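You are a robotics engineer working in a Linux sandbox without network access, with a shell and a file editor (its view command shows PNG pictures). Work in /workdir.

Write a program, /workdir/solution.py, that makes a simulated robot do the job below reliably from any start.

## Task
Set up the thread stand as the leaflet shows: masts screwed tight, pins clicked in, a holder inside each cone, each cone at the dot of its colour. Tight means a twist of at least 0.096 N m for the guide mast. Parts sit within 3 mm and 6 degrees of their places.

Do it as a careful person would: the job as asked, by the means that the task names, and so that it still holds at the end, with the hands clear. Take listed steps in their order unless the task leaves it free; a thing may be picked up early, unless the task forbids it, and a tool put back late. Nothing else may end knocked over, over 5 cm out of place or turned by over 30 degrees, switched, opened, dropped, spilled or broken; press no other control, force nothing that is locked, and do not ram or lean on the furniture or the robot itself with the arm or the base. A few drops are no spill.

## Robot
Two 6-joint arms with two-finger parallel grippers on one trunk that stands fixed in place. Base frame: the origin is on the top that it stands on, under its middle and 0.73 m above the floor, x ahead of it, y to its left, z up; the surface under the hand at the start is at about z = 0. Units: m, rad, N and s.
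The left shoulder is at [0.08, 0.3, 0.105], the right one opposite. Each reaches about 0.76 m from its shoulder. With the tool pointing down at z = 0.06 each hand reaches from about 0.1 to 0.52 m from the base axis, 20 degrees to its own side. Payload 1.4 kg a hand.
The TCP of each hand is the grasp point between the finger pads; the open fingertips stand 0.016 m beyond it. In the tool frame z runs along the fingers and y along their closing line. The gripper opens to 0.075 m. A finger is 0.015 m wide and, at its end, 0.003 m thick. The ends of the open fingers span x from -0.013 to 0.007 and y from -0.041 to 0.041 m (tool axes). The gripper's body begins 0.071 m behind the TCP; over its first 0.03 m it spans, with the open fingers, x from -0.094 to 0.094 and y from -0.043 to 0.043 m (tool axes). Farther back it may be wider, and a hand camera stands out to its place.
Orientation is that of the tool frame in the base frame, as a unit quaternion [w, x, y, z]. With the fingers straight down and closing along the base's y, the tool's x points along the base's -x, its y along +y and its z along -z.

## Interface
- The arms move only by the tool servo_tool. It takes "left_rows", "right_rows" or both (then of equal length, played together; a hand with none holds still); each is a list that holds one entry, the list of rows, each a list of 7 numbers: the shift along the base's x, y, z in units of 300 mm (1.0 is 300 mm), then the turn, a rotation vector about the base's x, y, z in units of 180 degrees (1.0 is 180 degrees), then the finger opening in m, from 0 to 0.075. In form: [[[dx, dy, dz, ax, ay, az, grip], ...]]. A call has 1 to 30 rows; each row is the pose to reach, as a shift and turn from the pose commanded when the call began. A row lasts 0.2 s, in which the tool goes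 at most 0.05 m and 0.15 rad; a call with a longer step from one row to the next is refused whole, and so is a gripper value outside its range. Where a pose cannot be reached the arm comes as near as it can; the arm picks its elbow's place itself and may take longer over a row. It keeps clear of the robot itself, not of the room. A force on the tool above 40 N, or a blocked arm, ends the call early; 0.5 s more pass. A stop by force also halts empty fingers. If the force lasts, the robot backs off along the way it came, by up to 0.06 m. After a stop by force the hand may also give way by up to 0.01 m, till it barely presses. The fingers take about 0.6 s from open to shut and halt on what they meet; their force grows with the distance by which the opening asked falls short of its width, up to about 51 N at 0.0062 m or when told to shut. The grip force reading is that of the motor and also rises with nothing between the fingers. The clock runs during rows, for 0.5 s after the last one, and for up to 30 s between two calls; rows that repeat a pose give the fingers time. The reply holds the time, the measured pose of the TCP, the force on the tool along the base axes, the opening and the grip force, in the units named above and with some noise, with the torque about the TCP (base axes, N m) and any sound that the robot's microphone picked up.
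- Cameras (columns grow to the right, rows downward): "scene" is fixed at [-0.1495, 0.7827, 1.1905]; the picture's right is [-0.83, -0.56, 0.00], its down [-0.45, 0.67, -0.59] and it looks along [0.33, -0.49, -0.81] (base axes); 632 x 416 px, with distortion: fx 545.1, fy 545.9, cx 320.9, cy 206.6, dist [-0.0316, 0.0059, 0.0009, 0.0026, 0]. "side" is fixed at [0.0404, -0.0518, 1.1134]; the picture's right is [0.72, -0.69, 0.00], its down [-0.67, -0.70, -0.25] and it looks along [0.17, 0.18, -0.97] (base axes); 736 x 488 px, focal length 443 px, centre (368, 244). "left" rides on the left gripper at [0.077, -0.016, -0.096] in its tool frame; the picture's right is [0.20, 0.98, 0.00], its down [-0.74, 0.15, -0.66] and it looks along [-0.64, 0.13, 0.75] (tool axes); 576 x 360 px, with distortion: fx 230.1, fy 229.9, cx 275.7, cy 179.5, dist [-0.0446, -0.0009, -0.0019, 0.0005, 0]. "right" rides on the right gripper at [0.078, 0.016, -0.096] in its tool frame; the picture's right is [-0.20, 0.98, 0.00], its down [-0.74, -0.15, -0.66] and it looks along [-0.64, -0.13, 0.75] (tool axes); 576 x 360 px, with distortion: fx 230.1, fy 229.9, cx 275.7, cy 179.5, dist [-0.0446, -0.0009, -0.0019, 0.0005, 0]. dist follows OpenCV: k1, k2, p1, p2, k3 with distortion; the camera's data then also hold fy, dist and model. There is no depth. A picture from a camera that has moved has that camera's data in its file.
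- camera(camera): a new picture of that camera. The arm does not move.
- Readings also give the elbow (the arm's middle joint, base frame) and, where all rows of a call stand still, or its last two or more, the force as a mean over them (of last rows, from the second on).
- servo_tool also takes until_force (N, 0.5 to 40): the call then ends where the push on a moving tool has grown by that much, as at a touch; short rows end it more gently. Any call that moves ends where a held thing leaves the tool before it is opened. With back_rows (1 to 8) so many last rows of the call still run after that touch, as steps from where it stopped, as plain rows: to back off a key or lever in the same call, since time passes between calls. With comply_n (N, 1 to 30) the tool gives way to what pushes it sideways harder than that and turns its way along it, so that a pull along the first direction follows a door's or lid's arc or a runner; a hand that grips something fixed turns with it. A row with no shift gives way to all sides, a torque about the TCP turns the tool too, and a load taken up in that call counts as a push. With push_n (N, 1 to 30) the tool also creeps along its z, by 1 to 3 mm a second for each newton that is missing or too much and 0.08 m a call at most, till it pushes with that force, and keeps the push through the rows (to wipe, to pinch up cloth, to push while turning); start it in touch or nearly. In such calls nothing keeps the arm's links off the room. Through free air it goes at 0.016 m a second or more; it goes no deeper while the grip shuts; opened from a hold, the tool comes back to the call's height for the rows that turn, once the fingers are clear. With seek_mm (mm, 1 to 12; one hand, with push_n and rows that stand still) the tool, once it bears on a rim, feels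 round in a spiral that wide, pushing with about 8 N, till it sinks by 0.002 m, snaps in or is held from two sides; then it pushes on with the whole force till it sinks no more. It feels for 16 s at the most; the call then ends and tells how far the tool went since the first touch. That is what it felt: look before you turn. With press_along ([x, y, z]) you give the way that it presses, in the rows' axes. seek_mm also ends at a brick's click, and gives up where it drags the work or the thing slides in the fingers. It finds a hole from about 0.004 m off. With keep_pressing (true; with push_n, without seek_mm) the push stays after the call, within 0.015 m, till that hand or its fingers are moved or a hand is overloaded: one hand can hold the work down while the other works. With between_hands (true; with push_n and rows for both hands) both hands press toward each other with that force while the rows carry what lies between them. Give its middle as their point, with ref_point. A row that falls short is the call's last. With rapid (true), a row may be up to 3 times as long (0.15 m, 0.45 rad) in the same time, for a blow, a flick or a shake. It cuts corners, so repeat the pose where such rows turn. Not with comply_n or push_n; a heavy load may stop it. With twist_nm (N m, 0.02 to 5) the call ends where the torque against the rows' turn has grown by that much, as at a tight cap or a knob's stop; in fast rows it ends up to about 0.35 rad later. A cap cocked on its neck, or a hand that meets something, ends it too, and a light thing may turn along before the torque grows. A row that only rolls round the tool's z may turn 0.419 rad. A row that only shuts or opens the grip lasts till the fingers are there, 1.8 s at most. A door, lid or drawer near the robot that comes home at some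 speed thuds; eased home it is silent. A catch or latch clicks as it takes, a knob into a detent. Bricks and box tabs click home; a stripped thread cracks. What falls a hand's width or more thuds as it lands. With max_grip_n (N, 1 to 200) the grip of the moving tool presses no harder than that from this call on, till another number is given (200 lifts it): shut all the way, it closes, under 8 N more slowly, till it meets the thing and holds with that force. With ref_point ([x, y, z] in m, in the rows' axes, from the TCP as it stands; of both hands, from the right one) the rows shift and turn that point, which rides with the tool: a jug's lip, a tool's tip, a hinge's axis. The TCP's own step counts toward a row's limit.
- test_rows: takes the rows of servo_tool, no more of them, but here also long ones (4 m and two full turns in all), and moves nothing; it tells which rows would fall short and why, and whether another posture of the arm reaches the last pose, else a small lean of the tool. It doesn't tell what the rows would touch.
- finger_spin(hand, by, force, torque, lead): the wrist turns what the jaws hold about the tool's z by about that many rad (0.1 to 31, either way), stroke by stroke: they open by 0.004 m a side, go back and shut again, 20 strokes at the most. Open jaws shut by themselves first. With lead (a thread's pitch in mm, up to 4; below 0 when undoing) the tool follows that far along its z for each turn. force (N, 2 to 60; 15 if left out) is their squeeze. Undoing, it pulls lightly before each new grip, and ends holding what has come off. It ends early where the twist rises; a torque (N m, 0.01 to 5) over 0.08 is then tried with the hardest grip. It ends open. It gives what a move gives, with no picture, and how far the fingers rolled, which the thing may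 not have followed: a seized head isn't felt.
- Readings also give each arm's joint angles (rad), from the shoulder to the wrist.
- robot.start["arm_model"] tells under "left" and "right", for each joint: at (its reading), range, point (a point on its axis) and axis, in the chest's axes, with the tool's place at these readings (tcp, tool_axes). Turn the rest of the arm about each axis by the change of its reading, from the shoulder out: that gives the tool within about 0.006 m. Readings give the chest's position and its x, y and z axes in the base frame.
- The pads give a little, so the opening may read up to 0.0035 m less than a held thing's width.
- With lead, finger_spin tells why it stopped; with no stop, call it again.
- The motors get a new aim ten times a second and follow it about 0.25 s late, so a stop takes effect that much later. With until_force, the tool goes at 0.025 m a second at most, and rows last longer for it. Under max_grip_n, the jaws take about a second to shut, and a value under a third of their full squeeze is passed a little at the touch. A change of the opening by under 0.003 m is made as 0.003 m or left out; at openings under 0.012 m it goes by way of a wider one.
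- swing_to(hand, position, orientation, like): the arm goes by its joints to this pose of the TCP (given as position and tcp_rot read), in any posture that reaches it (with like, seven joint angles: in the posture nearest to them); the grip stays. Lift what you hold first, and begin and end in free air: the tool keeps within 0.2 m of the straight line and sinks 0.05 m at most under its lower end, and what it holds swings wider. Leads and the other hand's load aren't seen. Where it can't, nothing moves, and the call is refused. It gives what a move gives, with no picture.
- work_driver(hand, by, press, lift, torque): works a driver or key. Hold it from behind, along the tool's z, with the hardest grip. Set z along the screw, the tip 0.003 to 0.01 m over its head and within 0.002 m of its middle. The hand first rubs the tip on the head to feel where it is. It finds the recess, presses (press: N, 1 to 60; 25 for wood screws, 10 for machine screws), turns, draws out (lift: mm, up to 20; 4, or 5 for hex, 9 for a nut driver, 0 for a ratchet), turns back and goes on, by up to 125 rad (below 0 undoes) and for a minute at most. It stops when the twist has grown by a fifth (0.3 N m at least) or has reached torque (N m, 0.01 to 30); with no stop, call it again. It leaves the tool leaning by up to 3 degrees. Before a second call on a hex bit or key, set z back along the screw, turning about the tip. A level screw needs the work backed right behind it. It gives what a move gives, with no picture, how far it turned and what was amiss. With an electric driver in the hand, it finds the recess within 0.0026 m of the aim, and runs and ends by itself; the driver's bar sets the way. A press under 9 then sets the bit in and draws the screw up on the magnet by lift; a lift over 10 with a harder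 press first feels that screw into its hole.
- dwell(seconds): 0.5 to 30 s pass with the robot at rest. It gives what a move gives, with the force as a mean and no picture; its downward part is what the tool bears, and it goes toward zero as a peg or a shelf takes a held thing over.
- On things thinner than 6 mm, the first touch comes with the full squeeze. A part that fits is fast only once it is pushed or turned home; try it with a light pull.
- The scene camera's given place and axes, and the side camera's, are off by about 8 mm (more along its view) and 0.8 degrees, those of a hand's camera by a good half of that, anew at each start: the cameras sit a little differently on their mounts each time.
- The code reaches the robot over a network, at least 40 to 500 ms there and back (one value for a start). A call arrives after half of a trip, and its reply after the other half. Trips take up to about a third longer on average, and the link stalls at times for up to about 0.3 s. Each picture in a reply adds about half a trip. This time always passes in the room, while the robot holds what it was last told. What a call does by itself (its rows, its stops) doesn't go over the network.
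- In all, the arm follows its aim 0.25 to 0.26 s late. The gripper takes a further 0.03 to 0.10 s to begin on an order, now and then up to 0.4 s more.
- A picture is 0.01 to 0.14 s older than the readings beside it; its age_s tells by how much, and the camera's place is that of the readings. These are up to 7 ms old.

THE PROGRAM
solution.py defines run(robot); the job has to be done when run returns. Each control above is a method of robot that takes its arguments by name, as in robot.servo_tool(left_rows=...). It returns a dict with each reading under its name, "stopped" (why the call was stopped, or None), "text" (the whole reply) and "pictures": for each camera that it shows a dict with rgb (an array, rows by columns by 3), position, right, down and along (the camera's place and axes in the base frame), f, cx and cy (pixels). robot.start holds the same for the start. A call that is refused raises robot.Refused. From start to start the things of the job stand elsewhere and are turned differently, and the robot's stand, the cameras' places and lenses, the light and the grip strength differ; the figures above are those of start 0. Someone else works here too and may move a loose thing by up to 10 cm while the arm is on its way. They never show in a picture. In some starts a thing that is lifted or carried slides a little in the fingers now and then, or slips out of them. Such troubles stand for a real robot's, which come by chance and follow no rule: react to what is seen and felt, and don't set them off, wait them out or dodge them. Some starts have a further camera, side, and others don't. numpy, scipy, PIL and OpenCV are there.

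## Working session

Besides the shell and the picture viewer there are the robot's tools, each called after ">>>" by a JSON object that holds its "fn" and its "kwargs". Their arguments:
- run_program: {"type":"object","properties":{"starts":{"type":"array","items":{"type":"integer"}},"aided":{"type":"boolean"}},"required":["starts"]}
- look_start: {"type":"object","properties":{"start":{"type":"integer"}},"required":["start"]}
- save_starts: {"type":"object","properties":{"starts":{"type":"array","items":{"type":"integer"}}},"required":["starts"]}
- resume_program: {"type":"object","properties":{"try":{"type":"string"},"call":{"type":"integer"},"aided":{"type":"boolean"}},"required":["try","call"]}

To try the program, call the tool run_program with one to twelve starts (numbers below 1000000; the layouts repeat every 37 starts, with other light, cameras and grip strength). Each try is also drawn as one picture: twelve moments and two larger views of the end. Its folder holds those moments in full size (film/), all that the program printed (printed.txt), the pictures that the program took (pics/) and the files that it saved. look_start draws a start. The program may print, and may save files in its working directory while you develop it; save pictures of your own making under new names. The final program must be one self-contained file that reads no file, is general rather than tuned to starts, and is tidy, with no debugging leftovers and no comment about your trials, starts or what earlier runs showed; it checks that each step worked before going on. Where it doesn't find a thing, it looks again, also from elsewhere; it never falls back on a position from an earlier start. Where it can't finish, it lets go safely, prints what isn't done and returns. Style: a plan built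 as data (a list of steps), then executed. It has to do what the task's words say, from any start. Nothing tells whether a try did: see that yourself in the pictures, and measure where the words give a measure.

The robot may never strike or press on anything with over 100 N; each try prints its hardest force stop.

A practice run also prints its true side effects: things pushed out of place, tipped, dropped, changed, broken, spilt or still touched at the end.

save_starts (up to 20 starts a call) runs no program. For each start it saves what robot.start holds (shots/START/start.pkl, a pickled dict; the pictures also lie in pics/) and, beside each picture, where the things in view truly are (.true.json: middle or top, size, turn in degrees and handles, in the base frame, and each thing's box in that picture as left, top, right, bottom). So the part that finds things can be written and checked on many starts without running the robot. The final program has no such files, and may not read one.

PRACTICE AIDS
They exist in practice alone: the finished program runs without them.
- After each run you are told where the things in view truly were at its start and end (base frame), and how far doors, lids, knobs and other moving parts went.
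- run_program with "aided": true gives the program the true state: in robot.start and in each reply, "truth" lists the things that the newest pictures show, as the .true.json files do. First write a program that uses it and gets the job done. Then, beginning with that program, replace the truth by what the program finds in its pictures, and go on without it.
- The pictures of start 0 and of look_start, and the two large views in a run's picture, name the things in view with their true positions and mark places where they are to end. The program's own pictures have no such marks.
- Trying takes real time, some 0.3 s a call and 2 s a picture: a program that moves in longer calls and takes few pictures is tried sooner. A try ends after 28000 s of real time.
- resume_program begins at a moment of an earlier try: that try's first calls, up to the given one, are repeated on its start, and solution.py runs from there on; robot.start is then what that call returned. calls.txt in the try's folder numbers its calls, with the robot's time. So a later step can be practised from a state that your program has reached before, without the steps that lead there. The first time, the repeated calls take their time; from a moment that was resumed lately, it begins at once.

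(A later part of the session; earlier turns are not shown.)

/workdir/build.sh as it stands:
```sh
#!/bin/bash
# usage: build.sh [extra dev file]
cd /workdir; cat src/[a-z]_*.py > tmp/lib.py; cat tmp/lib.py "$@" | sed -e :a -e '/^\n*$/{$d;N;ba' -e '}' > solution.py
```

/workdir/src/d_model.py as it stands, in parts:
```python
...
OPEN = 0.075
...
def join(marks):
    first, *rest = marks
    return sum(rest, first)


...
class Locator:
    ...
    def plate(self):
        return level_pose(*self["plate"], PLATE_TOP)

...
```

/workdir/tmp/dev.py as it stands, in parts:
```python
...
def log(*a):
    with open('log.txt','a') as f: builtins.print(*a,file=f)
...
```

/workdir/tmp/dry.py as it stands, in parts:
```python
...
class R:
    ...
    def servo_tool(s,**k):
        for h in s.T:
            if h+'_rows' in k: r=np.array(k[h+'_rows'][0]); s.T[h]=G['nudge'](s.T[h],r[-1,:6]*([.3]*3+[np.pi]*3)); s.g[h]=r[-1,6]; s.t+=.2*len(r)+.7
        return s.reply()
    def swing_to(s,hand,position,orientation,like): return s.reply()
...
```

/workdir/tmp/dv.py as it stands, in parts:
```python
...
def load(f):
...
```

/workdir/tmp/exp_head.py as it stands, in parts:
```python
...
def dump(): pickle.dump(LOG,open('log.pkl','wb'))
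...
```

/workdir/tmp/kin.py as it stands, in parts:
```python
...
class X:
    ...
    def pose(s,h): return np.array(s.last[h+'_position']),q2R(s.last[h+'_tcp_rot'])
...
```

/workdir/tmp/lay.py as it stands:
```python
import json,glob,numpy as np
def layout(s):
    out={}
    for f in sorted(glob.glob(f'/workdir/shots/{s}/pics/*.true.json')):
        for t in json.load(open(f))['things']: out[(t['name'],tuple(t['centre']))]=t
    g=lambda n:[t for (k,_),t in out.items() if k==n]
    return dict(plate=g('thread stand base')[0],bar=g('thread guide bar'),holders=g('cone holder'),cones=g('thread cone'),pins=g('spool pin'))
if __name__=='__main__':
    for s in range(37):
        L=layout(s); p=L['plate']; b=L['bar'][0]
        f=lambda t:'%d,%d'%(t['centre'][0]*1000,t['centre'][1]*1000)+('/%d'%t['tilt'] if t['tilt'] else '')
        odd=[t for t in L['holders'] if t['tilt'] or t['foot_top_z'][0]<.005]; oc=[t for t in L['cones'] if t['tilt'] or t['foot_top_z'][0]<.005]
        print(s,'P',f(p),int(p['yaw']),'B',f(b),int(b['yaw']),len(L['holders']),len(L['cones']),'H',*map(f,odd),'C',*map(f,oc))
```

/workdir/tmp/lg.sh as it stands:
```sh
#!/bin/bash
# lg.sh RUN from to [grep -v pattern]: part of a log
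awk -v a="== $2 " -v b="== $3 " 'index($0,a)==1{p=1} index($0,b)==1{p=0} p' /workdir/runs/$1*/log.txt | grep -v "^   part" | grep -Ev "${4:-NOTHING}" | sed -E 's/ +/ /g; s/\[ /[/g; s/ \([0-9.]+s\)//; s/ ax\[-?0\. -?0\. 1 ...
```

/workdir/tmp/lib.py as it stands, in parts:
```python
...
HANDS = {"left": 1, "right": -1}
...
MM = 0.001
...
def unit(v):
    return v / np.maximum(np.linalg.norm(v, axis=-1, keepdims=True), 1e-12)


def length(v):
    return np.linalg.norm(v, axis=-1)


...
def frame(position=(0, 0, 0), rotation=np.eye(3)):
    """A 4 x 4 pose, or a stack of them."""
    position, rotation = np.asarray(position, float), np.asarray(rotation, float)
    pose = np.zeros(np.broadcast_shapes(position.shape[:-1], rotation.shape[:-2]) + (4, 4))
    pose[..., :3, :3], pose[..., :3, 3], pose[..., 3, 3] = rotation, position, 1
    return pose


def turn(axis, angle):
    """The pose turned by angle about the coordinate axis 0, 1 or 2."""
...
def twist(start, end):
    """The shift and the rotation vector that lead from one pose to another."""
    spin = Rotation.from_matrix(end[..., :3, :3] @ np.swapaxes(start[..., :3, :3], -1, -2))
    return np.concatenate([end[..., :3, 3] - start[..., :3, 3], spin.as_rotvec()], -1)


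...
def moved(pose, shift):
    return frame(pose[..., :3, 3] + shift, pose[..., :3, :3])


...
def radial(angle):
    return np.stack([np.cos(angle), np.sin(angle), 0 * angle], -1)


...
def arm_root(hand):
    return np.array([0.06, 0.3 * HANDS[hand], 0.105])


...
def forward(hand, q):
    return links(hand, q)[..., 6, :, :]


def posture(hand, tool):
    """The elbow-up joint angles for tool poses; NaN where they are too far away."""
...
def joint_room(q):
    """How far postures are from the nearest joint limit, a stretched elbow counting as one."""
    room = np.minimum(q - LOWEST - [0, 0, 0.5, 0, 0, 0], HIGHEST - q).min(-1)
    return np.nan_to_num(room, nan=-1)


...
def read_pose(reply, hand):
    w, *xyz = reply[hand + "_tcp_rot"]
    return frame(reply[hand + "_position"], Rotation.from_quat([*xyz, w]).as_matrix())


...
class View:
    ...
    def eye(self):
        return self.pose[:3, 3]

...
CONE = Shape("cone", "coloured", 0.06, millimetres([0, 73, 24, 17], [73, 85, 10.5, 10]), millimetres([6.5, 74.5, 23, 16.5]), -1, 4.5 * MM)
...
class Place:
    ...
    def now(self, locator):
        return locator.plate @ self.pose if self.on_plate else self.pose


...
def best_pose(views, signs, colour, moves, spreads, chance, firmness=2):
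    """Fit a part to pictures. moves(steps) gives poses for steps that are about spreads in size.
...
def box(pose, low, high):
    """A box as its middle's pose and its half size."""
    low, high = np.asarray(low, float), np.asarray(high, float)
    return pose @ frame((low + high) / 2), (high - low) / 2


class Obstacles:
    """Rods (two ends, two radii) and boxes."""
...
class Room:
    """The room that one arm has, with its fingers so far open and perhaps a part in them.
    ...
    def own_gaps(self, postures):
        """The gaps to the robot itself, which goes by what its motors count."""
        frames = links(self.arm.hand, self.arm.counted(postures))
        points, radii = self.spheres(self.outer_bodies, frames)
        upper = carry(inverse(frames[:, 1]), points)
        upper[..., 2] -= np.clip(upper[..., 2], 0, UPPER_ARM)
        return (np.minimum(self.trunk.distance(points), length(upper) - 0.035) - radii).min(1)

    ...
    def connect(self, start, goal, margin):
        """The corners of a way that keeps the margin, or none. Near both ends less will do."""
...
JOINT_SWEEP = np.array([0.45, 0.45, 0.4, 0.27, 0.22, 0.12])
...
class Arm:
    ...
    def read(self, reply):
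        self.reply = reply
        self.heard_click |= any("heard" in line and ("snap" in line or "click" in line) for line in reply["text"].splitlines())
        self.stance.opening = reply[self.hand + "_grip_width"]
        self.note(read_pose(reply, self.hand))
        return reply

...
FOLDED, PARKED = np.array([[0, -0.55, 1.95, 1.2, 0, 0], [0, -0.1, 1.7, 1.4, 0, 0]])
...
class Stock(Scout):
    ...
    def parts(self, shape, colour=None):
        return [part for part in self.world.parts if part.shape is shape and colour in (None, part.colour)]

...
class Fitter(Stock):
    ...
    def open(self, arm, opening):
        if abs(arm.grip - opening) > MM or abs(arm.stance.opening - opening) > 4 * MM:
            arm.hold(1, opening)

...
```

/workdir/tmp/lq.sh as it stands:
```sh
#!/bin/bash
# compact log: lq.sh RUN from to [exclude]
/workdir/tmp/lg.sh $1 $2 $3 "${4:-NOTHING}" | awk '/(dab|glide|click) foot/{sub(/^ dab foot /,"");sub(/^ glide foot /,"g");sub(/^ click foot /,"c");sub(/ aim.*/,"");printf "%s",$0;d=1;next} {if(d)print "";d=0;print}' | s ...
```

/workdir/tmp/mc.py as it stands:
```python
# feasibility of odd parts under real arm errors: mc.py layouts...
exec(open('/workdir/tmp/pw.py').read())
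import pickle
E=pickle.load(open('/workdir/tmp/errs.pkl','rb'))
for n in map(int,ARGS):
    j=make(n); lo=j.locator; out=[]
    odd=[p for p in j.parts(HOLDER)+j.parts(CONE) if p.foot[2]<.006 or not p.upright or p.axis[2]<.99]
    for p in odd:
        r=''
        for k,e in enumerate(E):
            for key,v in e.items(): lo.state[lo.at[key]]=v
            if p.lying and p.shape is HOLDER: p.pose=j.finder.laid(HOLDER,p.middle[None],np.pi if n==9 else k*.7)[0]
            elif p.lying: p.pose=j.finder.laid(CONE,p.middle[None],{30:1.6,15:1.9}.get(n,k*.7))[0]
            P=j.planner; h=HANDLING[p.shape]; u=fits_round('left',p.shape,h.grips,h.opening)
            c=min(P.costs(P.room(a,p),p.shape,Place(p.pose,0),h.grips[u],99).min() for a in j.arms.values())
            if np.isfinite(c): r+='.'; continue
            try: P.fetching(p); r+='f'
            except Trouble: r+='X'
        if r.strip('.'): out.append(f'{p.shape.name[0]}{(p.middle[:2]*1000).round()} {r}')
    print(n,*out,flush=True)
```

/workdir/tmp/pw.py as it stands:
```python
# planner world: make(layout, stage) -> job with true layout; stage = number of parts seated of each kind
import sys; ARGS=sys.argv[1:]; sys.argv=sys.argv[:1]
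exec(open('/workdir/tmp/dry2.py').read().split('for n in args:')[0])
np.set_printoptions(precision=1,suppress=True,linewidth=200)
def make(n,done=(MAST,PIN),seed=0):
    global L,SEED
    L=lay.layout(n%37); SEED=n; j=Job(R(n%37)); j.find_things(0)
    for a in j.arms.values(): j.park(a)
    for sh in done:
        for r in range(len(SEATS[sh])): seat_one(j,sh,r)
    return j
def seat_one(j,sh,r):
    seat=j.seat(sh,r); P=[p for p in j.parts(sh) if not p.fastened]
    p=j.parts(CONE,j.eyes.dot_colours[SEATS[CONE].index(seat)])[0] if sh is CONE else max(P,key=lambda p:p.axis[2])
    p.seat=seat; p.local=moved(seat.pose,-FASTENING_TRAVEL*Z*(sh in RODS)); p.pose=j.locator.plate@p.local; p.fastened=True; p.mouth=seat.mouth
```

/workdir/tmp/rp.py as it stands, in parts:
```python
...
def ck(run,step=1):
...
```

```bash
cd /workdir && for r in 111 126 141; do echo "#### $r"; grep -n -B9 -A1 '!!! put a holder' runs/036_start$r/log.txt | grep -v 'refind\|inspect\|^--' | cut -c1-330 | sed -E 's/ doubt [0-9.>]+//; s/ +/ /g'; done
```

```text
#### 111
517- v75 r t1096 eye [ 53 -390 148] plate 0/38 mat 79/93 
518- watch -> holder[ 133.6 -376.3 1.1] ax[ -4. 7. 100.] s1.00 (0.1s)
519- ! r 1097.4 None ["right hand out of reach, approached as far as the arm can: row 4 (row 4: the arm would meet the robot's body; short by 0.009 m and 0.035 rad)"]
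520- v76 r t1097 eye [ 46 -387 124] plate 0/35 mat 76/110 
521- watch -> holder[ 138.8 -375.8 5.4] ax[-41. 2. 91.] s1.00 (0.1s)
522- ! r 1098.4 None ["right hand out of reach, approached as far as the arm can: row 1 (row 1: the arm would meet the robot's body; short by 0.009 m and 0.105 rad)"]
523- ! r 1099.3 None ["right hand out of reach, approached as far as the arm can: row 1 (row 1: the arm would meet the robot's body; short by 0.009 m and 0.105 rad)"]
524- ! r 1100.0 None ["right hand out of reach, approached as far as the arm can: row 1 (row 1: the arm would meet the robot's body; short by 0.009 m and 0.105 rad)"]
525- settle -> 16.1 (0.0s)
526:!!! put a holder on its pin (5 of 5): the hand does not get to the holder
527- first_leg -> right lean -42 at [ 5.7 -1.5 19. ] skew 0.12 FETCH (0.4s)
#### 126
442- first_leg -> right lean 20 at [-0. 0. 20.] skew 0.00 to [269.3 90. 27. ] goal (0.4s)
443- [445 t976] pick right holder[ 371.9 -363. 9. ] ax[ 0. 0. 100.] s1.00
444- v64 r t981 eye [ 260 -317 131] plate 0/0 mat 115/120 
445- watch -> holder[ 372.8 -361.7 9. ] ax[ 0. 0. 100.] s1.00 (0.1s)
446- v65 r t983 eye [ 271 -317 101] plate 0/0 mat 89/93 
447- watch -> holder[ 372.9 -361.2 9. ] ax[ 0. 0. 100.] s1.00 (0.1s)
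448- settle -> 0.7 (0.0s)
449:!!! put a holder on its pin (2 of 5): the fingers did not close on the part
450- first_leg -> right lean 20 at [ 0. -0. 20.] skew 0.00 to [269.3 90. 27. ] goal (0.4s)
452- v66 r t991 eye [ 266 -251 228] plate 0/0 mat 198/199 
455- first_leg -> right lean 20 at [ 0. -0. 20.] skew 0.00 to [269.3 90. 27. ] goal (0.4s)
456- [454 t991] pick right holder[ 327.6 -272.7 9. ] ax[ 0. 0. 100.] s1.00
457- v67 r t996 eye [ 216 -318 132] plate 81/98 mat 112/178 
458- watch -> holder[ 327.8 -272.1 9. ] ax[ 0. 0. 100.] s1.00 (0.1s)
459- v68 r t998 eye [ 224 -312 101] plate 55/69 mat 53/126 
460:!!! put a holder on its pin (2 of 5): something is no longer where it was
#### 141
397- v72 r t938 eye [ 103 -385 169] plate 90/115 mat 72/89 
398- watch -> holder[ 182.6 -345.6 13. ] ax[-99. -3. -14.] s1.00 (0.1s)
399- ! r 939.3 None ["right hand out of reach, approached as far as the arm can: row 4 (row 4: the arm would meet the robot's body; short by 0.004 m and 0.0 rad)"]
400- v73 r t939 eye [ 98 -376 145] plate 89/100 mat 59/60 
401- watch -> holder[ 182.2 -345.6 13. ] ax[-99. -3. -14.] s1.00 (0.1s)
402- ! r 940.4 None ["right hand out of reach, approached as far as the arm can: row 1 (row 1: the arm would meet the robot's body; short by 0.012 m and 0.0 rad)"]
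403- ! r 941.3 None ["right hand out of reach, approached as far as the arm can: row 1 (row 1: the arm would meet the robot's body; short by 0.012 m and 0.0 rad)"]
404- ! r 942.1 None ["right hand out of reach, approached as far as the arm can: row 1 (row 1: the arm would meet the robot's body; short by 0.012 m and 0.0 rad)"]
405- settle -> 7.2 (0.0s)
406:!!! put a holder on its pin (2 of 5): the fingers did not close on the part
407- first_leg -> right lean -103 at [-7.7 0. 10.8] skew 0.40 FETCH (0.5s)
```

```bash
cd /workdir; tmp/lq.sh 036_start126 9 12 'release|settle|place_for|inspect c|regard foot|put left|put right' | cut -c1-200 | grep -v '^g\|^\[' | sed -n 1,75p
```

```text
== 9 put a holder on its pin (2 of 5) call 423 t922 real 1537 cpu 38 mem 267
 first_leg -> right lean -106 at [-6.7 0. 15.1] skew 0.00 to [305.2 -312.6 22. ] stop
 [423 t922] inspect holder[175.7 -225.2 13. ] ax[-99. -9. -14.] s0.56
 v58 r t934 [105 -163 233] plate 143/201 mat 181/200 
 refind -> True holder[176. -226.6 13. ] ax[-99. -5. -14.] s0.56
 v59 r t938 [199 -279 230] plate 34/36 mat 186/199 
 refind -> True holder[176.1 -226.2 13. ] ax[-99. -1. -14.] s0.56
 inspect -> 2 holder[176.1 -226.2 13. ] ax[-99. -1. -14.] s1.00
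 first_leg -> right lean -92 at [-7. 0. 16.8] skew 0.00 to [381.8 -354.9 22. ] stop
 [427 t938] pick right holder[176.1 -226.2 13. ] ax[-99. -1. -14.] s1.00
 v60 r t951 [64 -211 152] plate 75/92 mat 82/87 
 watch -> holder[176. -226.3 13. ] ax[-99. -4. -14.] s1.00
 v61 r t953 [69 -213 115] plate 37/51 mat 42/45 
 watch -> holder[176.7 -226.3 13. ] ax[-99. 2. -14.] s1.00
 close -> w 23.0 of 21.2
 pick -> foot[-19.2 0. 9.8] ax[99.9 -0. 3.4] w23.0
 v62 r t962 [297 -419 138] plate 14/27 mat 128/136 
 truth: held believed [75.8 -388.3 7.5] holder[72. -390. 8.]t95
 regard -> foot[-18.8 -1.3 9.8] ax[99.9 -0.4 4.5] w23.0
 put -> off [-0.9 -1.1 -0.2] -0.2] [-0.1 -0.5 -0. ]
 first_leg -> right lean 66 at [-6.4 0. 19.8] skew 0.00 to [135.1 27.5 4.8] stop
 [443 t970] inspect holder[381.1 -355.7 22. ] ax[-70. -70. -14.] s1.00
 v63 r t976 [316 -458 214] plate 73/89 mat 195/207 
 refind -> True holder[371.9 -363. 9. ] s1.00
 inspect -> 1 holder[371.9 -363. 9. ] s1.00
 first_leg -> right lean 20 at [-0. 0. 20.] skew 0.00 to [269.3 90. 27. ] goal
 [445 t976] pick right holder[371.9 -363. 9. ] s1.00
 v64 r t981 [260 -317 131] plate 0/0 mat 115/120 
 watch -> holder[372.8 -361.7 9. ] s1.00
 v65 r t983 [271 -317 101] plate 0/0 mat 89/93 
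 watch -> holder[372.9 -361.2 9. ] s1.00
!!! put a holder on its pin (2 of 5): the fingers did not close on the part
 first_leg -> right lean 20 at [0. -0. 20.] skew 0.00 to [269.3 90. 27. ] goal
 [452 t987] inspect holder[327.8 -272.1 9. ] s0.70
 v66 r t991 [266 -251 228] plate 0/0 mat 198/199 
 refind -> True holder[327.6 -272.7 9. ] s0.70
 inspect -> 1 holder[327.6 -272.7 9. ] s1.00
 first_leg -> right lean 20 at [0. -0. 20.] skew 0.00 to [269.3 90. 27. ] goal
 [454 t991] pick right holder[327.6 -272.7 9. ] s1.00
 v67 r t996 [216 -318 132] plate 81/98 mat 112/178 
 watch -> holder[327.8 -272.1 9. ] s1.00
 v68 r t998 [224 -312 101] plate 55/69 mat 53/126 
!!! put a holder on its pin (2 of 5): something is no longer where it was
 [460 t1000] inspect holder[372.9 -361.2 9. ] s0.00
 v69 r t1004 [262 -381 203] plate 0/0 mat 78/80 
 refind -> True holder[373.6 -347.5 22. ] ax[-29. -95. -14.] s0.00
 v70 r t1012 [397 -261 223] plate 0/0 mat 115/119 
 refind -> True holder[373.7 -347.8 22. ] ax[-29. -95. -14.] s0.00
 inspect -> 2 holder[373.7 -347.8 22. ] ax[-29. -95. -14.] s1.00
 first_leg -> right lean 20 at [0. 0. 20.] skew 0.00 to [269. 90.1 27. ] goal
 [465 t1012] inspect holder[242.2 -281.6 9. ] s0.71
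 v71 r t1015 [294 -178 213] plate 0/0 mat 170/184 
 refind -> True holder[241.2 -282.2 9. ] s0.71
 inspect -> 1 holder[241.2 -282.2 9. ] s1.00
 first_leg -> right lean 20 at [0. 0. 20.] skew 0.00 to [269. 90. 27.] goal
 [467 t1015] pick right holder[241.2 -282.2 9. ] s1.00
 v72 r t1022 [143 -356 128] plate 36/43 mat 146/216 
 watch -> holder[241.2 -281.2 9. ] s1.00
 v73 r t1024 [153 -346 101] plate 0/20 mat 86/168 
 watch -> holder[241.9 -281.2 9. ] s1.00
 close -> w 23.0 of 20.3
 pick -> foot[4.3 0. 21. ] ax[-33.5 0. -94.2] w23.0
 v74 r t1033 [202 2 189] plate 85/107 mat 138/191 
 truth: held believed [-12. 67.7 84.5] holder[-12. 67. 85.]t0 pin[-12. 68. 22.]t0
 regard -> foot[4.6 -0. 21. ] ax[-35.4 0.7 -93.5] w23.0
 put -> off [0.7 -1.2 -0. ] -0. ] [0.5 -0.2 -0.3]
 v75 r t1057 [199 -10 141] plate 83/111 mat 86/143 
== 10 put a holder on its pin (3 of 5) call 491 t1057 real 1680 cpu 62 mem 299
 first_leg -> right lean 0 at [0. 0. 20.] skew 0.00 to [271.4 22.1 27. ] goal
 [491 t1057] inspect holder[328.2 -271.5 9. ] s1.00
 v76 r t1063 [249 -267 214] plate 6/6 mat 162/171 
 refind -> True holder[327.7 -272.2 9. ] s1.00
 inspect -> 1 holder[327.7 -272.2 9. ] s1.00
 first_leg -> right lean 0 at [0. 0. 20.] skew 0.00 to [271.4 22.1 27. ] goal
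 [493 t1063] pick right holder[327.7 -272.2 9. ] s1.00
```

```bash
cd /workdir/tmp && cat mv.py | head -20; python mv.py 036_start126 68 73 >/dev/null 2>&1; python -c "
import cv2;print(cv2.imread('m.png').shape)"
```

```text
# show views with the mat lines: mv.py RUN cols scale idx...
from dv import *
run,cols,sc=sys.argv[1],int(sys.argv[2]),float(sys.argv[3]); ims=[]
for i in sys.argv[4:]:
    v=load(glob.glob(f'/workdir/runs/{run}*/v{int(i):03d}.pkl')[0])
    pts=[carry(v.mat,MAT_LINES.points[::2]),carry(v.plate,PLATE_OUTLINE.points[::2]),carry(v.mat,rectangle_marks(MAT_HALF,.01).points)]
    pts=[p[(p-v.eye)@v.pose[:3,2]>0.03] for p in pts]
    im=crop(v,(288,180),576,360,sc,pts); cv2.putText(im,i,(4,16),0,.55,(255,255,0),2); ims.append(im)
sheet(ims,cols)
(640, 1040, 3)
```

View /workdir/tmp/m.png

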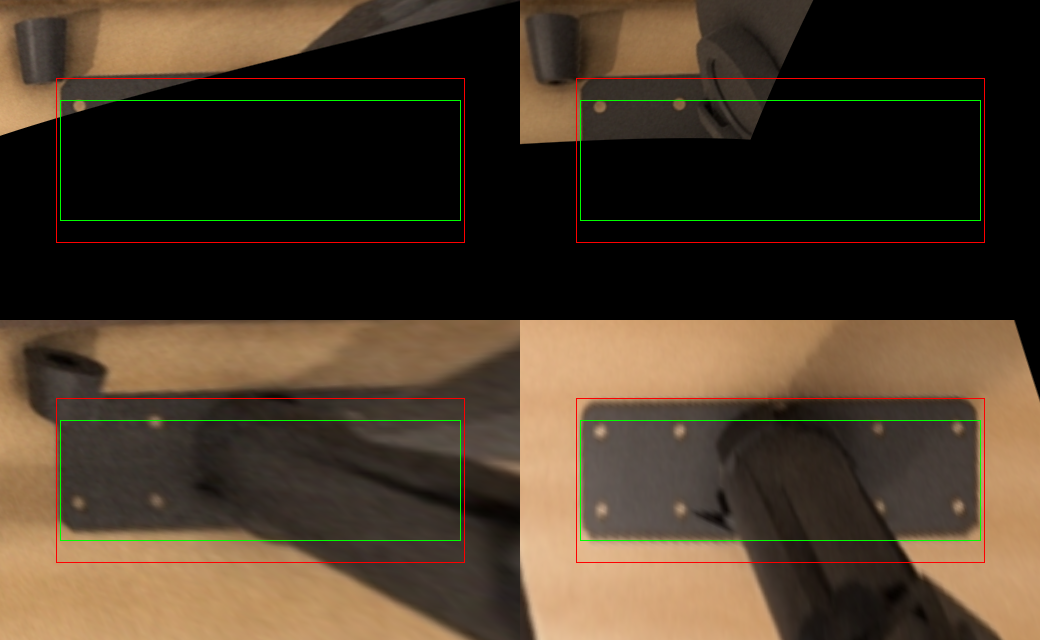

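```bash
cd /workdir/tmp && python mv.py 036_start126 1 1.7 68 >/dev/null
```

```text
(no output)
```

View /workdir/tmp/m.png

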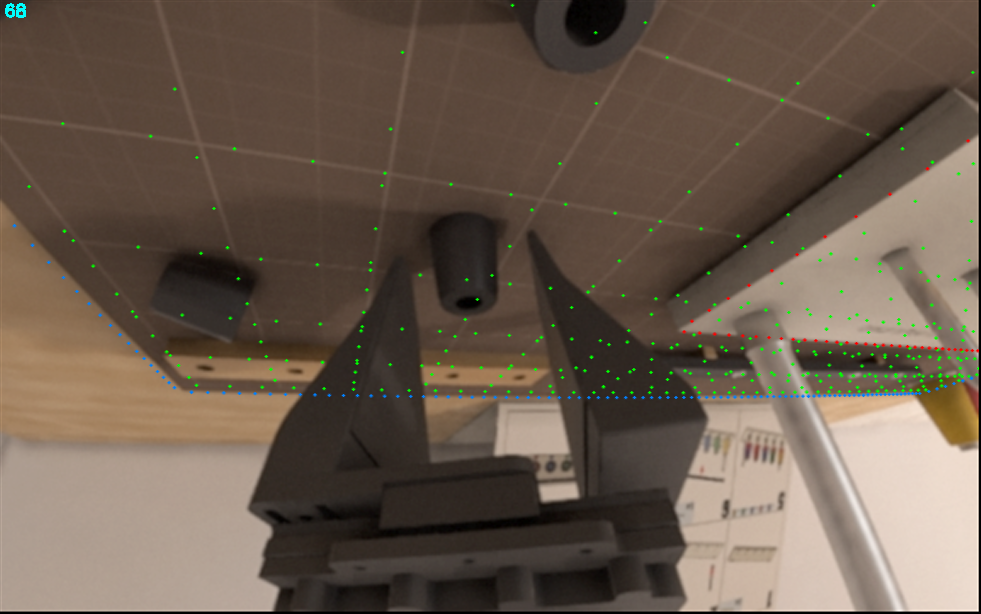

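```bash
cd /workdir && sed -n 140,435p src/e_parts.py
```

```text
RACK_HOLES = np.outer(np.arange(-2, 3), X * 0.045)
WOOD = 0.42 * np.exp(0.63j)


@dataclass(eq=False)
class Place:
    """Where a part may be let go; for a seat on the plate, in the plate's frame.

    mouth: how far above that the part comes free of the hole, stud or pin.
    """
    pose: np.ndarray
    mouth: float = 0.0
    on_plate: bool = False

    def now(self, locator):
        return locator.plate @ self.pose if self.on_plate else self.pose


def seats(points, level, mouth):
    return [Place(frame([x, y, level]), mouth, True) for x, y, _ in points]


FASTENING_TRAVEL = 4 * MM
PIN_TOP = PIN.height - 12 * MM
SEATS = {MAST: seats(STUDS, FASTENING_TRAVEL, 10 * MM), PIN: seats(HOLES, FASTENING_TRAVEL - 12 * MM, 8 * MM),
         HOLDER: seats(HOLES, 0, PIN_TOP), CONE: seats(HOLES, 0, PIN_TOP),
         BAR: [Place(moved(turn(2, np.pi / 2), STUDS.mean(0) + 0.135 * Z), 15 * MM, True)]}


@dataclass(eq=False)
class Part:
    """mouth: how far it has to rise to come free. seat: its Place on the plate, and local its pose there.

    fallen: it may have come to rest in any way. propped: it rests on or against other things.
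    origin: the Place where it was first found.
    sureness: how well the pictures bear it out at present; trusted: they have done so beyond doubt.
    """
    shape: Shape
    pose: np.ndarray
    colour: complex = None
    mouth: float = 0.0
    seat: Place = None
    local: np.ndarray = None
    origin: Place = None
    fastened: bool = False
    fallen: bool = False
    propped: bool = False
    sureness: float = 0.0
    trusted: bool = False

    @property
    def foot(self):
        return self.pose[:3, 3]

    @property
    def axis(self):
        return self.pose[:3, 2]

    @property
    def middle(self):
        return carry(self.pose, self.shape.middle)

    @property
    def upright(self):
        return self.axis[2] > 0.8

    @property
    def lying(self):
        return abs(self.axis[2]) < 0.7

    @property
    def signs(self):
        """The shapes by which it shows in a picture."""
        return (PIN, PLUG) if self.shape is PIN and not self.mouth else (self.shape,)

    def rods(self):
        rods = self.shape.rods()
        return np.c_[carry(self.pose, rods[:, :3]), carry(self.pose, rods[:, 3:6]), rods[:, 6:]]


# ---------------------------------------------------------------- parts in pictures

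@functools.lru_cache(32)
def likeness(view, finish, colour):
    """The image in which a finish shows best. For a dark, grey or coloured one it tells
    how much each pixel is like it: 1 at the most, about 0 if unlike."""
    if finish in ("shiny", "white"):
        return np.log(view.rgb) if finish == "shiny" else view.light
    tint = cv2.GaussianBlur(np.log(view.rgb), (0, 0), 0.7)
    tint = chroma(tint.reshape(-1, 3)).reshape(tint.shape[:2])
    if finish == "dark":
        away = np.hypot(abs(tint + 0.02j) / 0.22, np.maximum(view.light + 1.3, 0) / 0.8)
    elif finish == "grey":
        away = np.hypot(abs(tint) / 0.4, np.minimum(view.light + 0.6, 0) / 0.6)
    else:
        away = np.hypot(np.maximum(1 - (tint / colour).real, 0), 1.5 * (tint / colour).imag) * max(1, 0.7 / abs(colour) - 0.3)
    return (1 - np.log2(1 + np.minimum(away, 1.7))).astype(np.float32)


def evidence(view, shape, colour, poses, blur, sharp):
    """For each pose: the pixels of its outline that the picture bears out, that are in sight, and all.

    The picture is probed blur pixels inside and outside the outline. sharp: a strong edge
    counts more than a faint one, which tells its place better than whether it is there.
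    """
    eyes = carry(inverse(poses), view.eye)
    points, pieces, outward = shape.outline(eyes)
    sights = points - eyes[:, None]
    distance = length(sights)
    across = np.cross(pieces, sights) * (view.focal[0] / distance ** 2)[..., None]
    weight = length(across)
    step = unit(across) * (np.sign(dot(across, outward)) * blur * distance / view.focal[0])[..., None]
    inner, outer = view.project(carry(poses, points - step)), view.project(carry(poses, points + step))
    seen = np.minimum(*(sample(view.depth, pixels, cv2.INTER_NEAREST) for pixels in (inner, outer))) > distance
    image = np.atleast_3d(likeness(view, shape.finish, colour))
    inside, outside = (sample(image, pixels).reshape(len(poses), -1, 3, image.shape[2]) for pixels in (inner, outer))
    steps = inside - outside
    if shape.finish == "shiny":
        contrast = (length(steps - 0.6 * steps.mean(-1, keepdims=True)).min(2) / 0.06) ** 2
        fit = (np.log1p(contrast) / 3 if sharp else contrast / (contrast + 1)) * (abs(chroma(inside.mean(2))) < 0.55)
    else:
        fit = np.tanh(steps / (0.7 if sharp else 0.4)).mean((2, 3))
    runs = weight.reshape(len(poses), -1, 3).sum(2)
    in_sight = runs * seen.reshape(len(poses), -1, 3).all(2)
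    return np.array([(fit * in_sight).sum(1), in_sight.sum(1), runs.sum(1)])


def support(views, signs, colour, poses, blur=1.2, sharp=False):
    """The evidence of several views for all the signs of a part together."""
    total = np.zeros((3, len(poses)))
    middles = carry(poses, signs[0].middle)
    for view, shape in itertools.product(views, signs):
        ahead = unit(middles - view.eye) @ view.pose[:3, 2]
        near = np.flatnonzero((ahead > 0.45) & (length(middles - view.eye) < 0.5))
        for first in range(0, len(near), 2000):
            batch = near[first:first + 2000]
            total[:, batch] += evidence(view, shape, colour, poses[batch], blur, sharp)
    return total


def share(total, doubt=30):
    """The share of the outline in sight that is borne out; little to go by counts against it."""
    return total[0] / (total[1] + doubt)


def best_pose(views, signs, colour, moves, spreads, chance, firmness=2):
    """Fit a part to pictures. moves(steps) gives poses for steps that are about spreads in size.

    Gives the pose and its merit. firmness: what it costs to go beyond the spreads.
    """
    middle, cover = np.zeros(len(spreads)), np.eye(len(spreads))
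    widest = 1.5 if signs[0].finish == "shiny" else 3
    for blur in (3, 2.2, 1.5, 1.2, 1.1, 1.0):
        steps = np.r_[[middle], chance.multivariate_normal(middle, cover, 60 * len(spreads))]
        good, in_sight, _ = support(views, signs, colour, moves(steps * spreads), min(blur, widest), blur < 1.5)
        merit = good - 0.25 * in_sight - firmness * np.log1p(steps ** 2).sum(1)
        best = steps[np.argsort(-merit)[:6 * len(spreads)]]
        middle, cover = best.mean(0), 1.5 * np.cov(best.T) + 0.1 * cover
    return moves(middle[None] * spreads)[0], merit.max()


class Finder:
    """Finds the parts that rest on the table in pictures whose poses are known."""

    def __init__(self, world, chance):
        self.world, self.locator, self.chance = world, world.locator, chance

    def ground(self, points):
        """The level of what lies under points, the loose bar and the rack included."""
        levels = self.locator.floor(points)
        for part in self.world.parts:
            if part.shape in (BAR, RACK) and not part.seat:
                levels = np.where(within(part.pose, part.shape.half[:2], points), part.foot[2] + part.shape.height, levels)
        return levels

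    def sunk(self, shape, poses):
        """How deep a part in these poses would lie in the table, the mat or the plate."""
        corners = carry(poses, np.concatenate(shape.hulls()))
        return (self.locator.floor(corners) - corners[..., 2]).max(-1, keepdims=True)

    def rested(self, shape, middles, attitudes):
        """Poses with these attitudes, their middles over middles, let down on what is under them."""
        poses = moved(attitudes, middles - carry(attitudes, shape.middle))
        return moved(poses, Z * self.sunk(shape, poses))

    def laid(self, shape, middles, heading):
        """Poses of a part on its side, its middle over middles, that bridge the steps under it."""
        levels = np.linspace(0, shape.height, 10)
        along, radii = levels - shape.height / 2, shape.radius(levels)
        track = middles[:, None] + np.outer(along, radial(heading))
        sides = np.outer(0.6 * radii, radial(heading + np.pi / 2))
        heights = np.maximum(self.ground(track + sides), self.ground(track - sides)) + radii
        slopes = (heights[:, None, 5:] - heights[:, :5, None]) / (along[5:] - along[:5, None])
        bridges = (heights[:, :5, None] - slopes * along[:5, None]).reshape(-1, 25)
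        slope = np.take_along_axis(slopes.reshape(-1, 25), bridges.argmax(1)[:, None], 1)[:, 0]
        attitudes = turn(2, heading) @ turn(1, np.pi / 2 - np.arctan(slope))
        return moved(attitudes, np.c_[middles[:, :2], bridges.max(1)] - carry(attitudes, shape.middle))

    def fit(self, views, part, reach):
        """Bring the pose of a resting part into line with the pictures; gives how well they bear it out."""
        shape, start, middle = part.shape, part.pose, part.middle
        astride = np.ptp(self.ground(carry(start, np.concatenate(shape.hulls()) * [1.15, 1.15, 1]))) > 0
        swing, standing = 3 * reach / shape.height, False
        if part.propped or part.lying and astride:
            spreads = [reach, reach, reach, swing, swing, swing]
        elif shape in (BAR, RACK):
            spreads = [reach, reach, reach * (shape is BAR), 0, 0, 4 * reach]
        elif part.seat:
            spreads = [0, 0, reach * (shape not in RODS), 0.04, 0.04, 0]
        elif part.mouth or part.lying:
            spreads = [reach, reach, 0, 0, 0, swing * part.lying]
        else:
            spreads, standing = [reach, reach, 0, *[0.25 * astride * (shape not in RODS)] * 2, 0], True
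        spreads, pivot = np.array(spreads), frame(0 * Z if part.seat else shape.middle)

        def moves(steps):
            steps = steps @ np.eye(6)[spreads > 0]
            if standing:
                return self.rested(shape, middle + steps[:, :3], nudge(frame(0 * Z, start[:3, :3]), steps * [0, 0, 0, 1, 1, 1]))
            poses = nudge(start @ pivot, steps) @ inverse(pivot)
            return moved(poses, Z * np.maximum(self.sunk(shape, poses), 0)) if part.propped else poses

        part.pose, _ = best_pose(views, part.signs, part.colour, moves, spreads[spreads > 0], self.chance)
        if part.seat:
            part.local = inverse(self.locator.plate) @ part.pose
        shares = [share(support(views, (sign,), part.colour, part.pose[None]), doubt) for sign, doubt in zip(part.signs, (30, 8))]
        return np.prod(np.maximum(shares, 0)) ** (1 / len(shares))

    def search(self, views, shape, colour, cells, taken, fallen):
        """The parts of one kind that the pictures show over cells, the surest first.

        taken: the parts that are known already. fallen: it may have come to rest in any way.
        """
        @functools.cache
        def widened(view, finish):
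            return cv2.dilate(likeness(view, finish, colour), np.ones((4, 4), np.uint8))

        def filled(points, finish="grey" if shape in RODS else shape.finish):
            like, count = 0, 0.1
            for view in views:
                seen = view.sees(points) & (length(points - view.eye) < 0.5)
                like, count = like + seen * np.maximum(sample(widened(view, finish), view.project(points)), 0), count + seen
            return (like + 0.038) / count

        def likely(batches):
            poses = np.concatenate([poses[filled(carry(poses, shape.core())).min(1) > 0.3] for poses in batches])
            if shape is PIN:
                poses = poses[filled(carry(poses, PLUG.middle), "dark") > 0.4]
            return poses[self.chance.permutation(len(poses))[:40000 if shape in RODS else 5000]]

        families, propped = [self.rested(shape, cells, np.eye(4))] if shape is MAST else [], []
        if fallen and shape in (CONE, HOLDER):
            levels = self.locator.floor(cells)[:, None] + shape.radius(0) + np.arange(6, 60, 9) * MM
            middles = (cells[:, None] * [1, 1, 0] + levels[..., None] * Z).reshape(-1, 3)
            middles = np.repeat(middles[np.argsort(-filled(middles))[:400]], 25, 0)
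            propped = likely([axis_frame(middles, self.chance.normal(size=middles.shape)) @ frame(-shape.middle)])
        levels = self.locator.floor(cells)[:, None] + np.r_[shape.height / 2, shape.radius(shape.height / 2) + [0, 0.009 * fallen]]
        cells = cells[filled(cells[:, None] * [1, 1, 0] + levels[..., None] * Z).max(1) > 0.42]
        if shape in (BAR, RACK):
            flat = cells * [1, 1, 0] + Z * self.locator.floor(cells)[:, None]
            poses = likely(moved(turn(2, heading), flat) for heading in np.arange(0, np.pi, 0.035))
            families.append(self.rested(shape, poses[:, :3, 3], frame(0 * Z, poses[:, :3, :3])))
        elif shape is not MAST:
            families += [likely([self.rested(shape, cells, turn(0, flip))]) for flip in (0, np.pi)[:1 + (fallen and shape is HOLDER)]]
        if shape in (CONE, HOLDER) or shape in RODS and fallen:
            headings = np.linspace(0, 2 * np.pi, 96 if shape in RODS else 16, endpoint=False).reshape(2, -1)
            families += [likely(self.laid(shape, cells, heading) for heading in half) for half in headings]
        return self.pick_out(views, Part(shape, None, colour), families, propped, taken)

    def pick_out(self, views, kind, families, propped, taken):
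        """Fit the best poses of each family, and keep those that are borne out and leave each other room."""
        shape, fitted = kind.shape, []
        for poses in families + [propped] * bool(len(propped)):
            scores = share(support(views, kind.signs, kind.colour, poses, 1.5 if shape in RODS else 3))
            middles = carry(poses, shape.middle)
            for _ in range(8):
                if not len(scores) or scores.max() < 0.35:
                    break
                part = Part(shape, poses[scores.argmax()], kind.colour, propped=poses is propped)
                scores[length(middles - part.middle) < max(0.02, shape.height / 3)] = 0
                if not any(clash(part, other) for other in taken):
                    part.sureness = self.fit(views, part, 3 * MM) + (-0.1 if part.propped else 0.04 * part.upright)
                    fitted.append(part)
        found = []
        for part in sorted(fitted, key=lambda part: -part.sureness):
            if part.sureness > 0.35 and not any(clash(part, other) for other in found):
                found.append(part)
        return found


def clash(part, other):
    """Whether two parts would take the same room."""
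    mine, theirs = rod_beads(part.rods()), rod_beads(other.rods())
    return (length(mine[:, None, :3] - theirs[:, :3]) < 0.75 * (mine[:, 3:] + theirs[:, 3])).any()
```

```bash
cd /workdir/tmp && cat > a_.py <<'E'
from rp import *
import re
rng=np.random.default_rng(0)
for r in (111,113,126,137,139,112,127,141):
    run=f'036_start{r}'; j=ck(run,20); L=open(f'/workdir/runs/{run}/log.txt').read()
    seg=L[L.index('== 18'):]; idx=[int(x) for x in re.findall(r'  v(\d+) ',seg)]
    V=[load(f'/workdir/runs/{run}/v{i:03d}.pkl') for i in idx]
    rel=[re.findall(r'release off \[(.*?)\]',L[L.index(f'== {k} '):L.index(f'== {k+1} ')])[-1] for k in range(13,18)]
    print(r,len(V),'believed',*['(%.1f %.1f)'%tuple(map(float,x.split()[:2])) for x in rel])
    out=[]
    for k in range(5):
        seat=j.seat(CONE,k); p=[p for p in j.parts(CONE) if p.seat is seat][0]; o=[]
        for vs in (V[-3:],V[:-3]):
            T,m=best_pose(vs,(CONE,),p.colour,lambda s:moved(seat.now(j.locator),np.c_[s,0*s[:,0]]),np.array([2,2])*MM,rng)
            o.append('%.1f %.1f/%d'%(*((T-seat.now(j.locator))[:2,3]*1000),m))
        out.append('('+' | '.join(o)+')')
    print('      ',*out)
E
python a_.py
```

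```text
111 10 believed (-0.2 -2.4) (2.1 0.2) (0.5 0.2) (-0.1 -1.3) (0.7 -1.0)
       (-1.1 -1.5/71 | -2.0 0.5/54) (2.5 0.2/84 | 2.2 -0.2/186) (1.2 0.3/83 | 1.4 0.4/190) (0.9 -0.7/122 | -0.0 -0.0/0) (0.6 -0.6/92 | -0.0 0.0/0)
113 10 believed (-0.3 -1.2) (-0.0 0.9) (-1.0 -1.0) (-0.6 1.1) (2.6 -0.7)
       (1.3 -1.2/100 | 0.8 -0.8/52) (0.6 1.4/112 | 0.3 0.5/158) (-0.7 0.1/75 | -0.8 -0.7/194) (-0.1 2.1/93 | 0.4 3.0/14) (2.7 -0.3/62 | 3.0 0.4/25)
126 10 believed (-1.7 -1.4) (0.4 -1.7) (-0.0 1.1) (2.1 -1.3) (0.8 -1.8)
       (-1.7 -1.9/78 | -1.9 0.2/65) (0.2 -0.2/59 | 0.1 0.4/155) (0.5 2.4/70 | 0.4 1.5/187) (1.1 -2.2/81 | 0.0 0.0/0) (-0.3 -1.4/54 | -0.0 -0.0/0)
137 10 believed (-0.2 0.2) (1.6 -0.7) (-0.8 -1.6) (0.3 0.9) (-0.7 -0.2)
       (0.3 -0.8/52 | -0.5 3.2/11) (0.9 0.3/59 | 0.9 -0.2/88) (-0.6 -2.4/67 | -0.4 -2.2/99) (0.2 -1.2/91 | 1.2 -0.8/45) (-0.4 -0.1/76 | -0.0 -0.0/0)
139 10 believed (0.5 1.3) (1.9 -2.2) (-0.5 0.1) (2.4 -2.7) (1.8 0.4)
       (0.2 0.1/117 | -0.4 0.1/62) (0.9 -2.1/138 | 0.5 -1.8/155) (-0.1 2.4/93 | -0.6 1.8/163) (0.3 -0.3/98 | 0.4 -1.0/25) (2.3 1.6/112 | 1.6 -1.1/8)
112 10 believed (-0.1 -0.6) (2.0 -0.0) (-0.4 0.6) (-0.1 0.4) (1.9 -0.5)
       (-1.1 0.4/85 | -2.2 0.1/57) (0.8 -1.5/117 | 0.1 -1.6/162) (-1.8 0.9/85 | -2.2 0.9/194) (-0.5 0.4/86 | -0.8 0.6/19) (1.8 0.0/107 | 0.0 -0.0/0)
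127 10 believed (2.1 0.9) (2.0 -0.3) (-0.9 0.1) (-0.2 0.7) (1.9 0.2)
       (1.7 1.0/87 | 0.5 -0.2/40) (1.5 -0.6/132 | 0.8 -0.6/138) (-1.8 1.4/78 | -2.6 1.7/125) (-1.2 2.0/83 | -0.8 2.5/68) (1.7 0.6/78 | 1.9 0.5/15)
141 10 believed (2.8 0.6) (1.2 -0.7) (-0.3 -0.2) (1.4 -1.4) (0.5 -1.3)
       (2.1 -1.1/90 | 2.5 -0.7/27) (-0.1 -0.5/107 | -0.4 0.2/109) (-0.5 -0.0/79 | -1.4 0.2/184) (0.3 -0.8/95 | -0.2 -0.8/106) (-1.1 -1.5/59 | -0.7 -0.7/25)
```

```bash
cd /workdir && for r in 111 113 126 137 139 112 127 141 120; do sed -n '/^== 13/,$p' runs/036_start$r/log.txt | grep -o 'pin\[[^]]*\]t[0-9]*' | sort -u | sed -E 's/pin//; s/ +/ /g; s/\.//g' | tr '\n' ' '; echo; done
```

```text
[-11 -68 22]t1 [-12 0 22]t0 [-12 68 22]t0 [-12 136 22]t0 
[-12 0 22]t1 [-12 68 23]t0 [-12 -68 22]t0 [-12 136 22]t0 
[-11 136 22]t0 [-12 0 22]t0 [-12 68 22]t0 [-12 -68 22]t1 
[ -11 -136 22]t0 [-12 0 22]t1 [-12 68 22]t1 [-12 -68 22]t0 
[-12 0 22]t0 [-12 68 22]t0 [-12 -69 22]t1 [-12 136 22]t0 
[-12 -1 22]t0 [-12 67 22]t0 [-12 -68 22]t1 [-12 136 22]t0 
[-12 68 22]t0 [-12 137 22]t1 [-13 0 23]t1 [-13 -67 22]t1 
[-12 0 22]t1 [-12 68 22]t0 [-12 -68 22]t1 [-12 136 22]t0 
[-11 136 22]t1 [-12 0 22]t0 [-12 68 22]t0 [-12 -68 22]t0 
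```

```bash
cd /workdir/tmp && cat > a_.py <<'E'
from rp import *
import re
rng=np.random.default_rng(0); D=[]
for r in (111,113,126,137,139,112,127,141):
    run=f'036_start{r}'; j=ck(run,20); L=open(f'/workdir/runs/{run}/log.txt').read()
    ld=lambda seg:[load(f'/workdir/runs/{run}/v{int(i):03d}.pkl') for i in re.findall(r'  v(\d+) ',seg)]
    V=ld(L[L.index('== 18'):]); out=[]
    for k in range(5):
        seat=j.seat(CONE,k); p=[p for p in j.parts(CONE) if p.seat is seat][0]; o=[]
        W=ld(L[L.index(f'== {13+k} '):L.index(f'== {14+k} ')])[-1:]
        for vs in (W,V):
            S=vs[-1].plate@seat.pose
            T,m=best_pose(vs,(CONE,),p.colour,lambda s:moved(S,np.c_[s,0*s[:,0]]),np.array([2,2])*MM,rng)
            o.append((T-S)[:2,3]*1000)
        D.append(o[0]-o[1]); out.append('(%.1f %.1f | %.1f %.1f)'%(*o[0],*o[1]))
    print(r,*out)
print(np.mean(D,0),np.std(D,0)*10)
E
python a_.py
```

```text
111 (0.1 -1.7 | -1.5 -1.2) (2.3 0.5 | 2.3 -0.2) (1.8 -0.2 | 1.3 0.3) (1.3 -1.0 | 0.9 -0.7) (1.3 -0.4 | 0.4 -0.6)
113 (1.5 -1.0 | 1.2 -1.1) (1.2 0.4 | 0.7 1.4) (-0.5 -1.3 | -0.6 -0.3) (0.2 0.8 | -0.1 2.1) (2.6 -0.3 | 2.8 -0.2)
126 (-1.1 -1.7 | -1.9 -1.0) (1.1 -1.1 | 0.1 0.1) (1.0 0.9 | 0.6 2.2) (2.9 -1.6 | 1.0 -2.2) (1.1 -1.6 | -0.3 -1.4)
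137 (-0.5 -1.5 | 0.3 -0.8) (1.4 -0.6 | 0.9 0.1) (-0.9 -2.3 | -0.5 -2.2) (0.1 -1.7 | 0.5 -1.0) (0.7 -0.3 | -0.4 -0.2)
139 (0.8 1.1 | -0.1 0.3) (1.1 -2.2 | 0.6 -2.1) (0.1 1.2 | -0.5 2.0) (0.4 -1.5 | 0.2 -0.8) (2.5 1.2 | 2.3 1.6)
112 (-1.5 1.0 | -1.7 0.7) (0.2 0.2 | 0.3 -1.4) (-1.8 -0.5 | -2.1 0.9) (-0.2 -0.8 | -0.7 0.5) (2.8 -0.1 | 1.8 0.0)
127 (2.5 0.8 | 1.6 0.9) (0.7 -0.4 | 1.3 -0.6) (-1.5 0.3 | -1.8 1.5) (-0.6 1.2 | -0.9 2.4) (2.3 0.6 | 1.9 0.7)
141 (2.6 -1.0 | 2.1 -1.0) (0.3 -1.3 | -0.3 -0.1) (-0.4 0.1 | -1.2 0.0) (-0.1 -0.7 | -0.0 -0.8) (0.6 -1.5 | -0.9 -1.2)
[ 0.5 -0.4] [5.7 6.6]
```

```bash
cd /workdir/tmp && cat > gp.py <<'E'
# generate probe paths
from dv import *
import types
rng=np.random.default_rng(1); out=[]
class A:
    def __init__(s,h): s.hand=h; s.locator=types.SimpleNamespace(links=links)
    def counted(s,q): return q
    def room(s,q): return joint_room(q)
    def solve(s,T): return posture(s.hand,T)
    def tool_at(s,q): return forward(s.hand,q)
far=Obstacles([[5,5,5,5,5,6,.01,.01]],[box(np.eye(4),[-2,-2,-1],[2,2,-.5])])
for h,kind,N in (('right','foot',700),('right','pole',120),('left','other',130),('left','pole',50)):
    a=A(h); R=Room(a,far,OPEN); n=0; q0=np.array([0.009,0.44,0,1.29,1.42,1.56])*0+posture(h,frame([.396,.294*HANDS[h],.123],turn(1,np.pi)[:3,:3]))
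    while n<N:
        M=3000
        if kind=='pole': an=rng.uniform(-2.2,.5,M)*-HANDS[h]; r=rng.uniform(.06,.15,M); c=0*Z
        else: an=rng.uniform(-2.,2.,M) if kind=='foot' else rng.uniform(-.6,2,M); r=rng.uniform(.05,.15,M); c=arm_root('right')*[1,1,0]
        p=c+radial(an)*r[:,None]+Z*rng.uniform(.008,.035,M)[:,None]
        T=moved(turn(2,rng.uniform(0,7,M))@turn(1,rng.uniform(0,.9,M))@turn(2,rng.uniform(0,7,M))@turn(1,np.pi),p)
        Q=posture(h,T); k=joint_room(Q)>.1; T,Q=T[k][:400],Q[k][:400]; g=R.own_gaps(Q)
        for i in np.flatnonzero((g>-.002)&(g<.008))[:12]:
            d=np.array([R.own_gaps(posture(h,moved(T[i],e*.002))[None])[0]-g[i] for e in np.eye(3)])
            if not np.isfinite(d).all() or length(d)<.001: continue
            P=posture(h,moved(T[i],unit(d)*(np.linspace(.018,-.012,21)-g[i])[:,None]))
            if not joint_room(P).min()>.02 or R.own_gaps(P[:1])[0]<.012: continue
            try: C=R.connect(q0,P[0],.02)
            except Exception: continue
            if not 2<=len(C)<=4: continue
            s=np.r_[0,np.cumsum(length(np.diff(C,axis=0)*JOINT_SWEEP))]; u=np.sort(np.r_[s[1:-1],np.linspace(0,s[-1],13-len(C))[1:-1]])
            W=np.array([np.interp(u,s,C[:,k]) for k in range(6)]).T
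            out.append((h,kind,np.r_[W,P][-30:],rng.choice([.02,.044,.075]))); n+=1
    print(h,kind,n,flush=True)
pickle.dump(out,open('paths.pkl','wb'))
E
time python gp.py; cat > e_probe.py <<'E'

import pickle
def run(robot):
    out=[]; T0={h:read_pose(robot.start,h) for h in HANDS}; parked=False
    for h,kind,Q,g in pickle.load(open('/workdir/tmp/paths.pkl','rb')):
        if h=='left' and not parked:
            parked=True; pose=forward('right',PARKED+[-1.2,0,0,0,0,0]); *xyz,w=Rotation.from_matrix(pose[:3,:3]).as_quat().tolist()
            robot.servo_tool(right_rows=[[[-.1*k,0,.12*k,0,0,0,.075] for k in(1,2,3)]])
            r=robot.swing_to(hand='right',position=pose[:3,3].tolist(),orientation=[w,*xyz]); print(r['right_position'])
        rows=np.c_[twist(T0[h],forward(h,Q))/([.3]*3+[np.pi]*3),np.full(len(Q),g)]
        try: t=robot.test_rows(**{h+'_rows':[rows.tolist()]})['text']
        except robot.Refused as e: t='REFUSED '+str(e)
        out.append((h,kind,Q,g,t))
    pickle.dump((out,T0),open('probe.pkl','wb')); print(len(out))
E
cd .. && ./build.sh tmp/e_probe.py
```

```text
right foot 708
right pole 125
left other 132
left pole 58
real	1m22.583s
user	1m29.086s
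sys	0m0.320s
```

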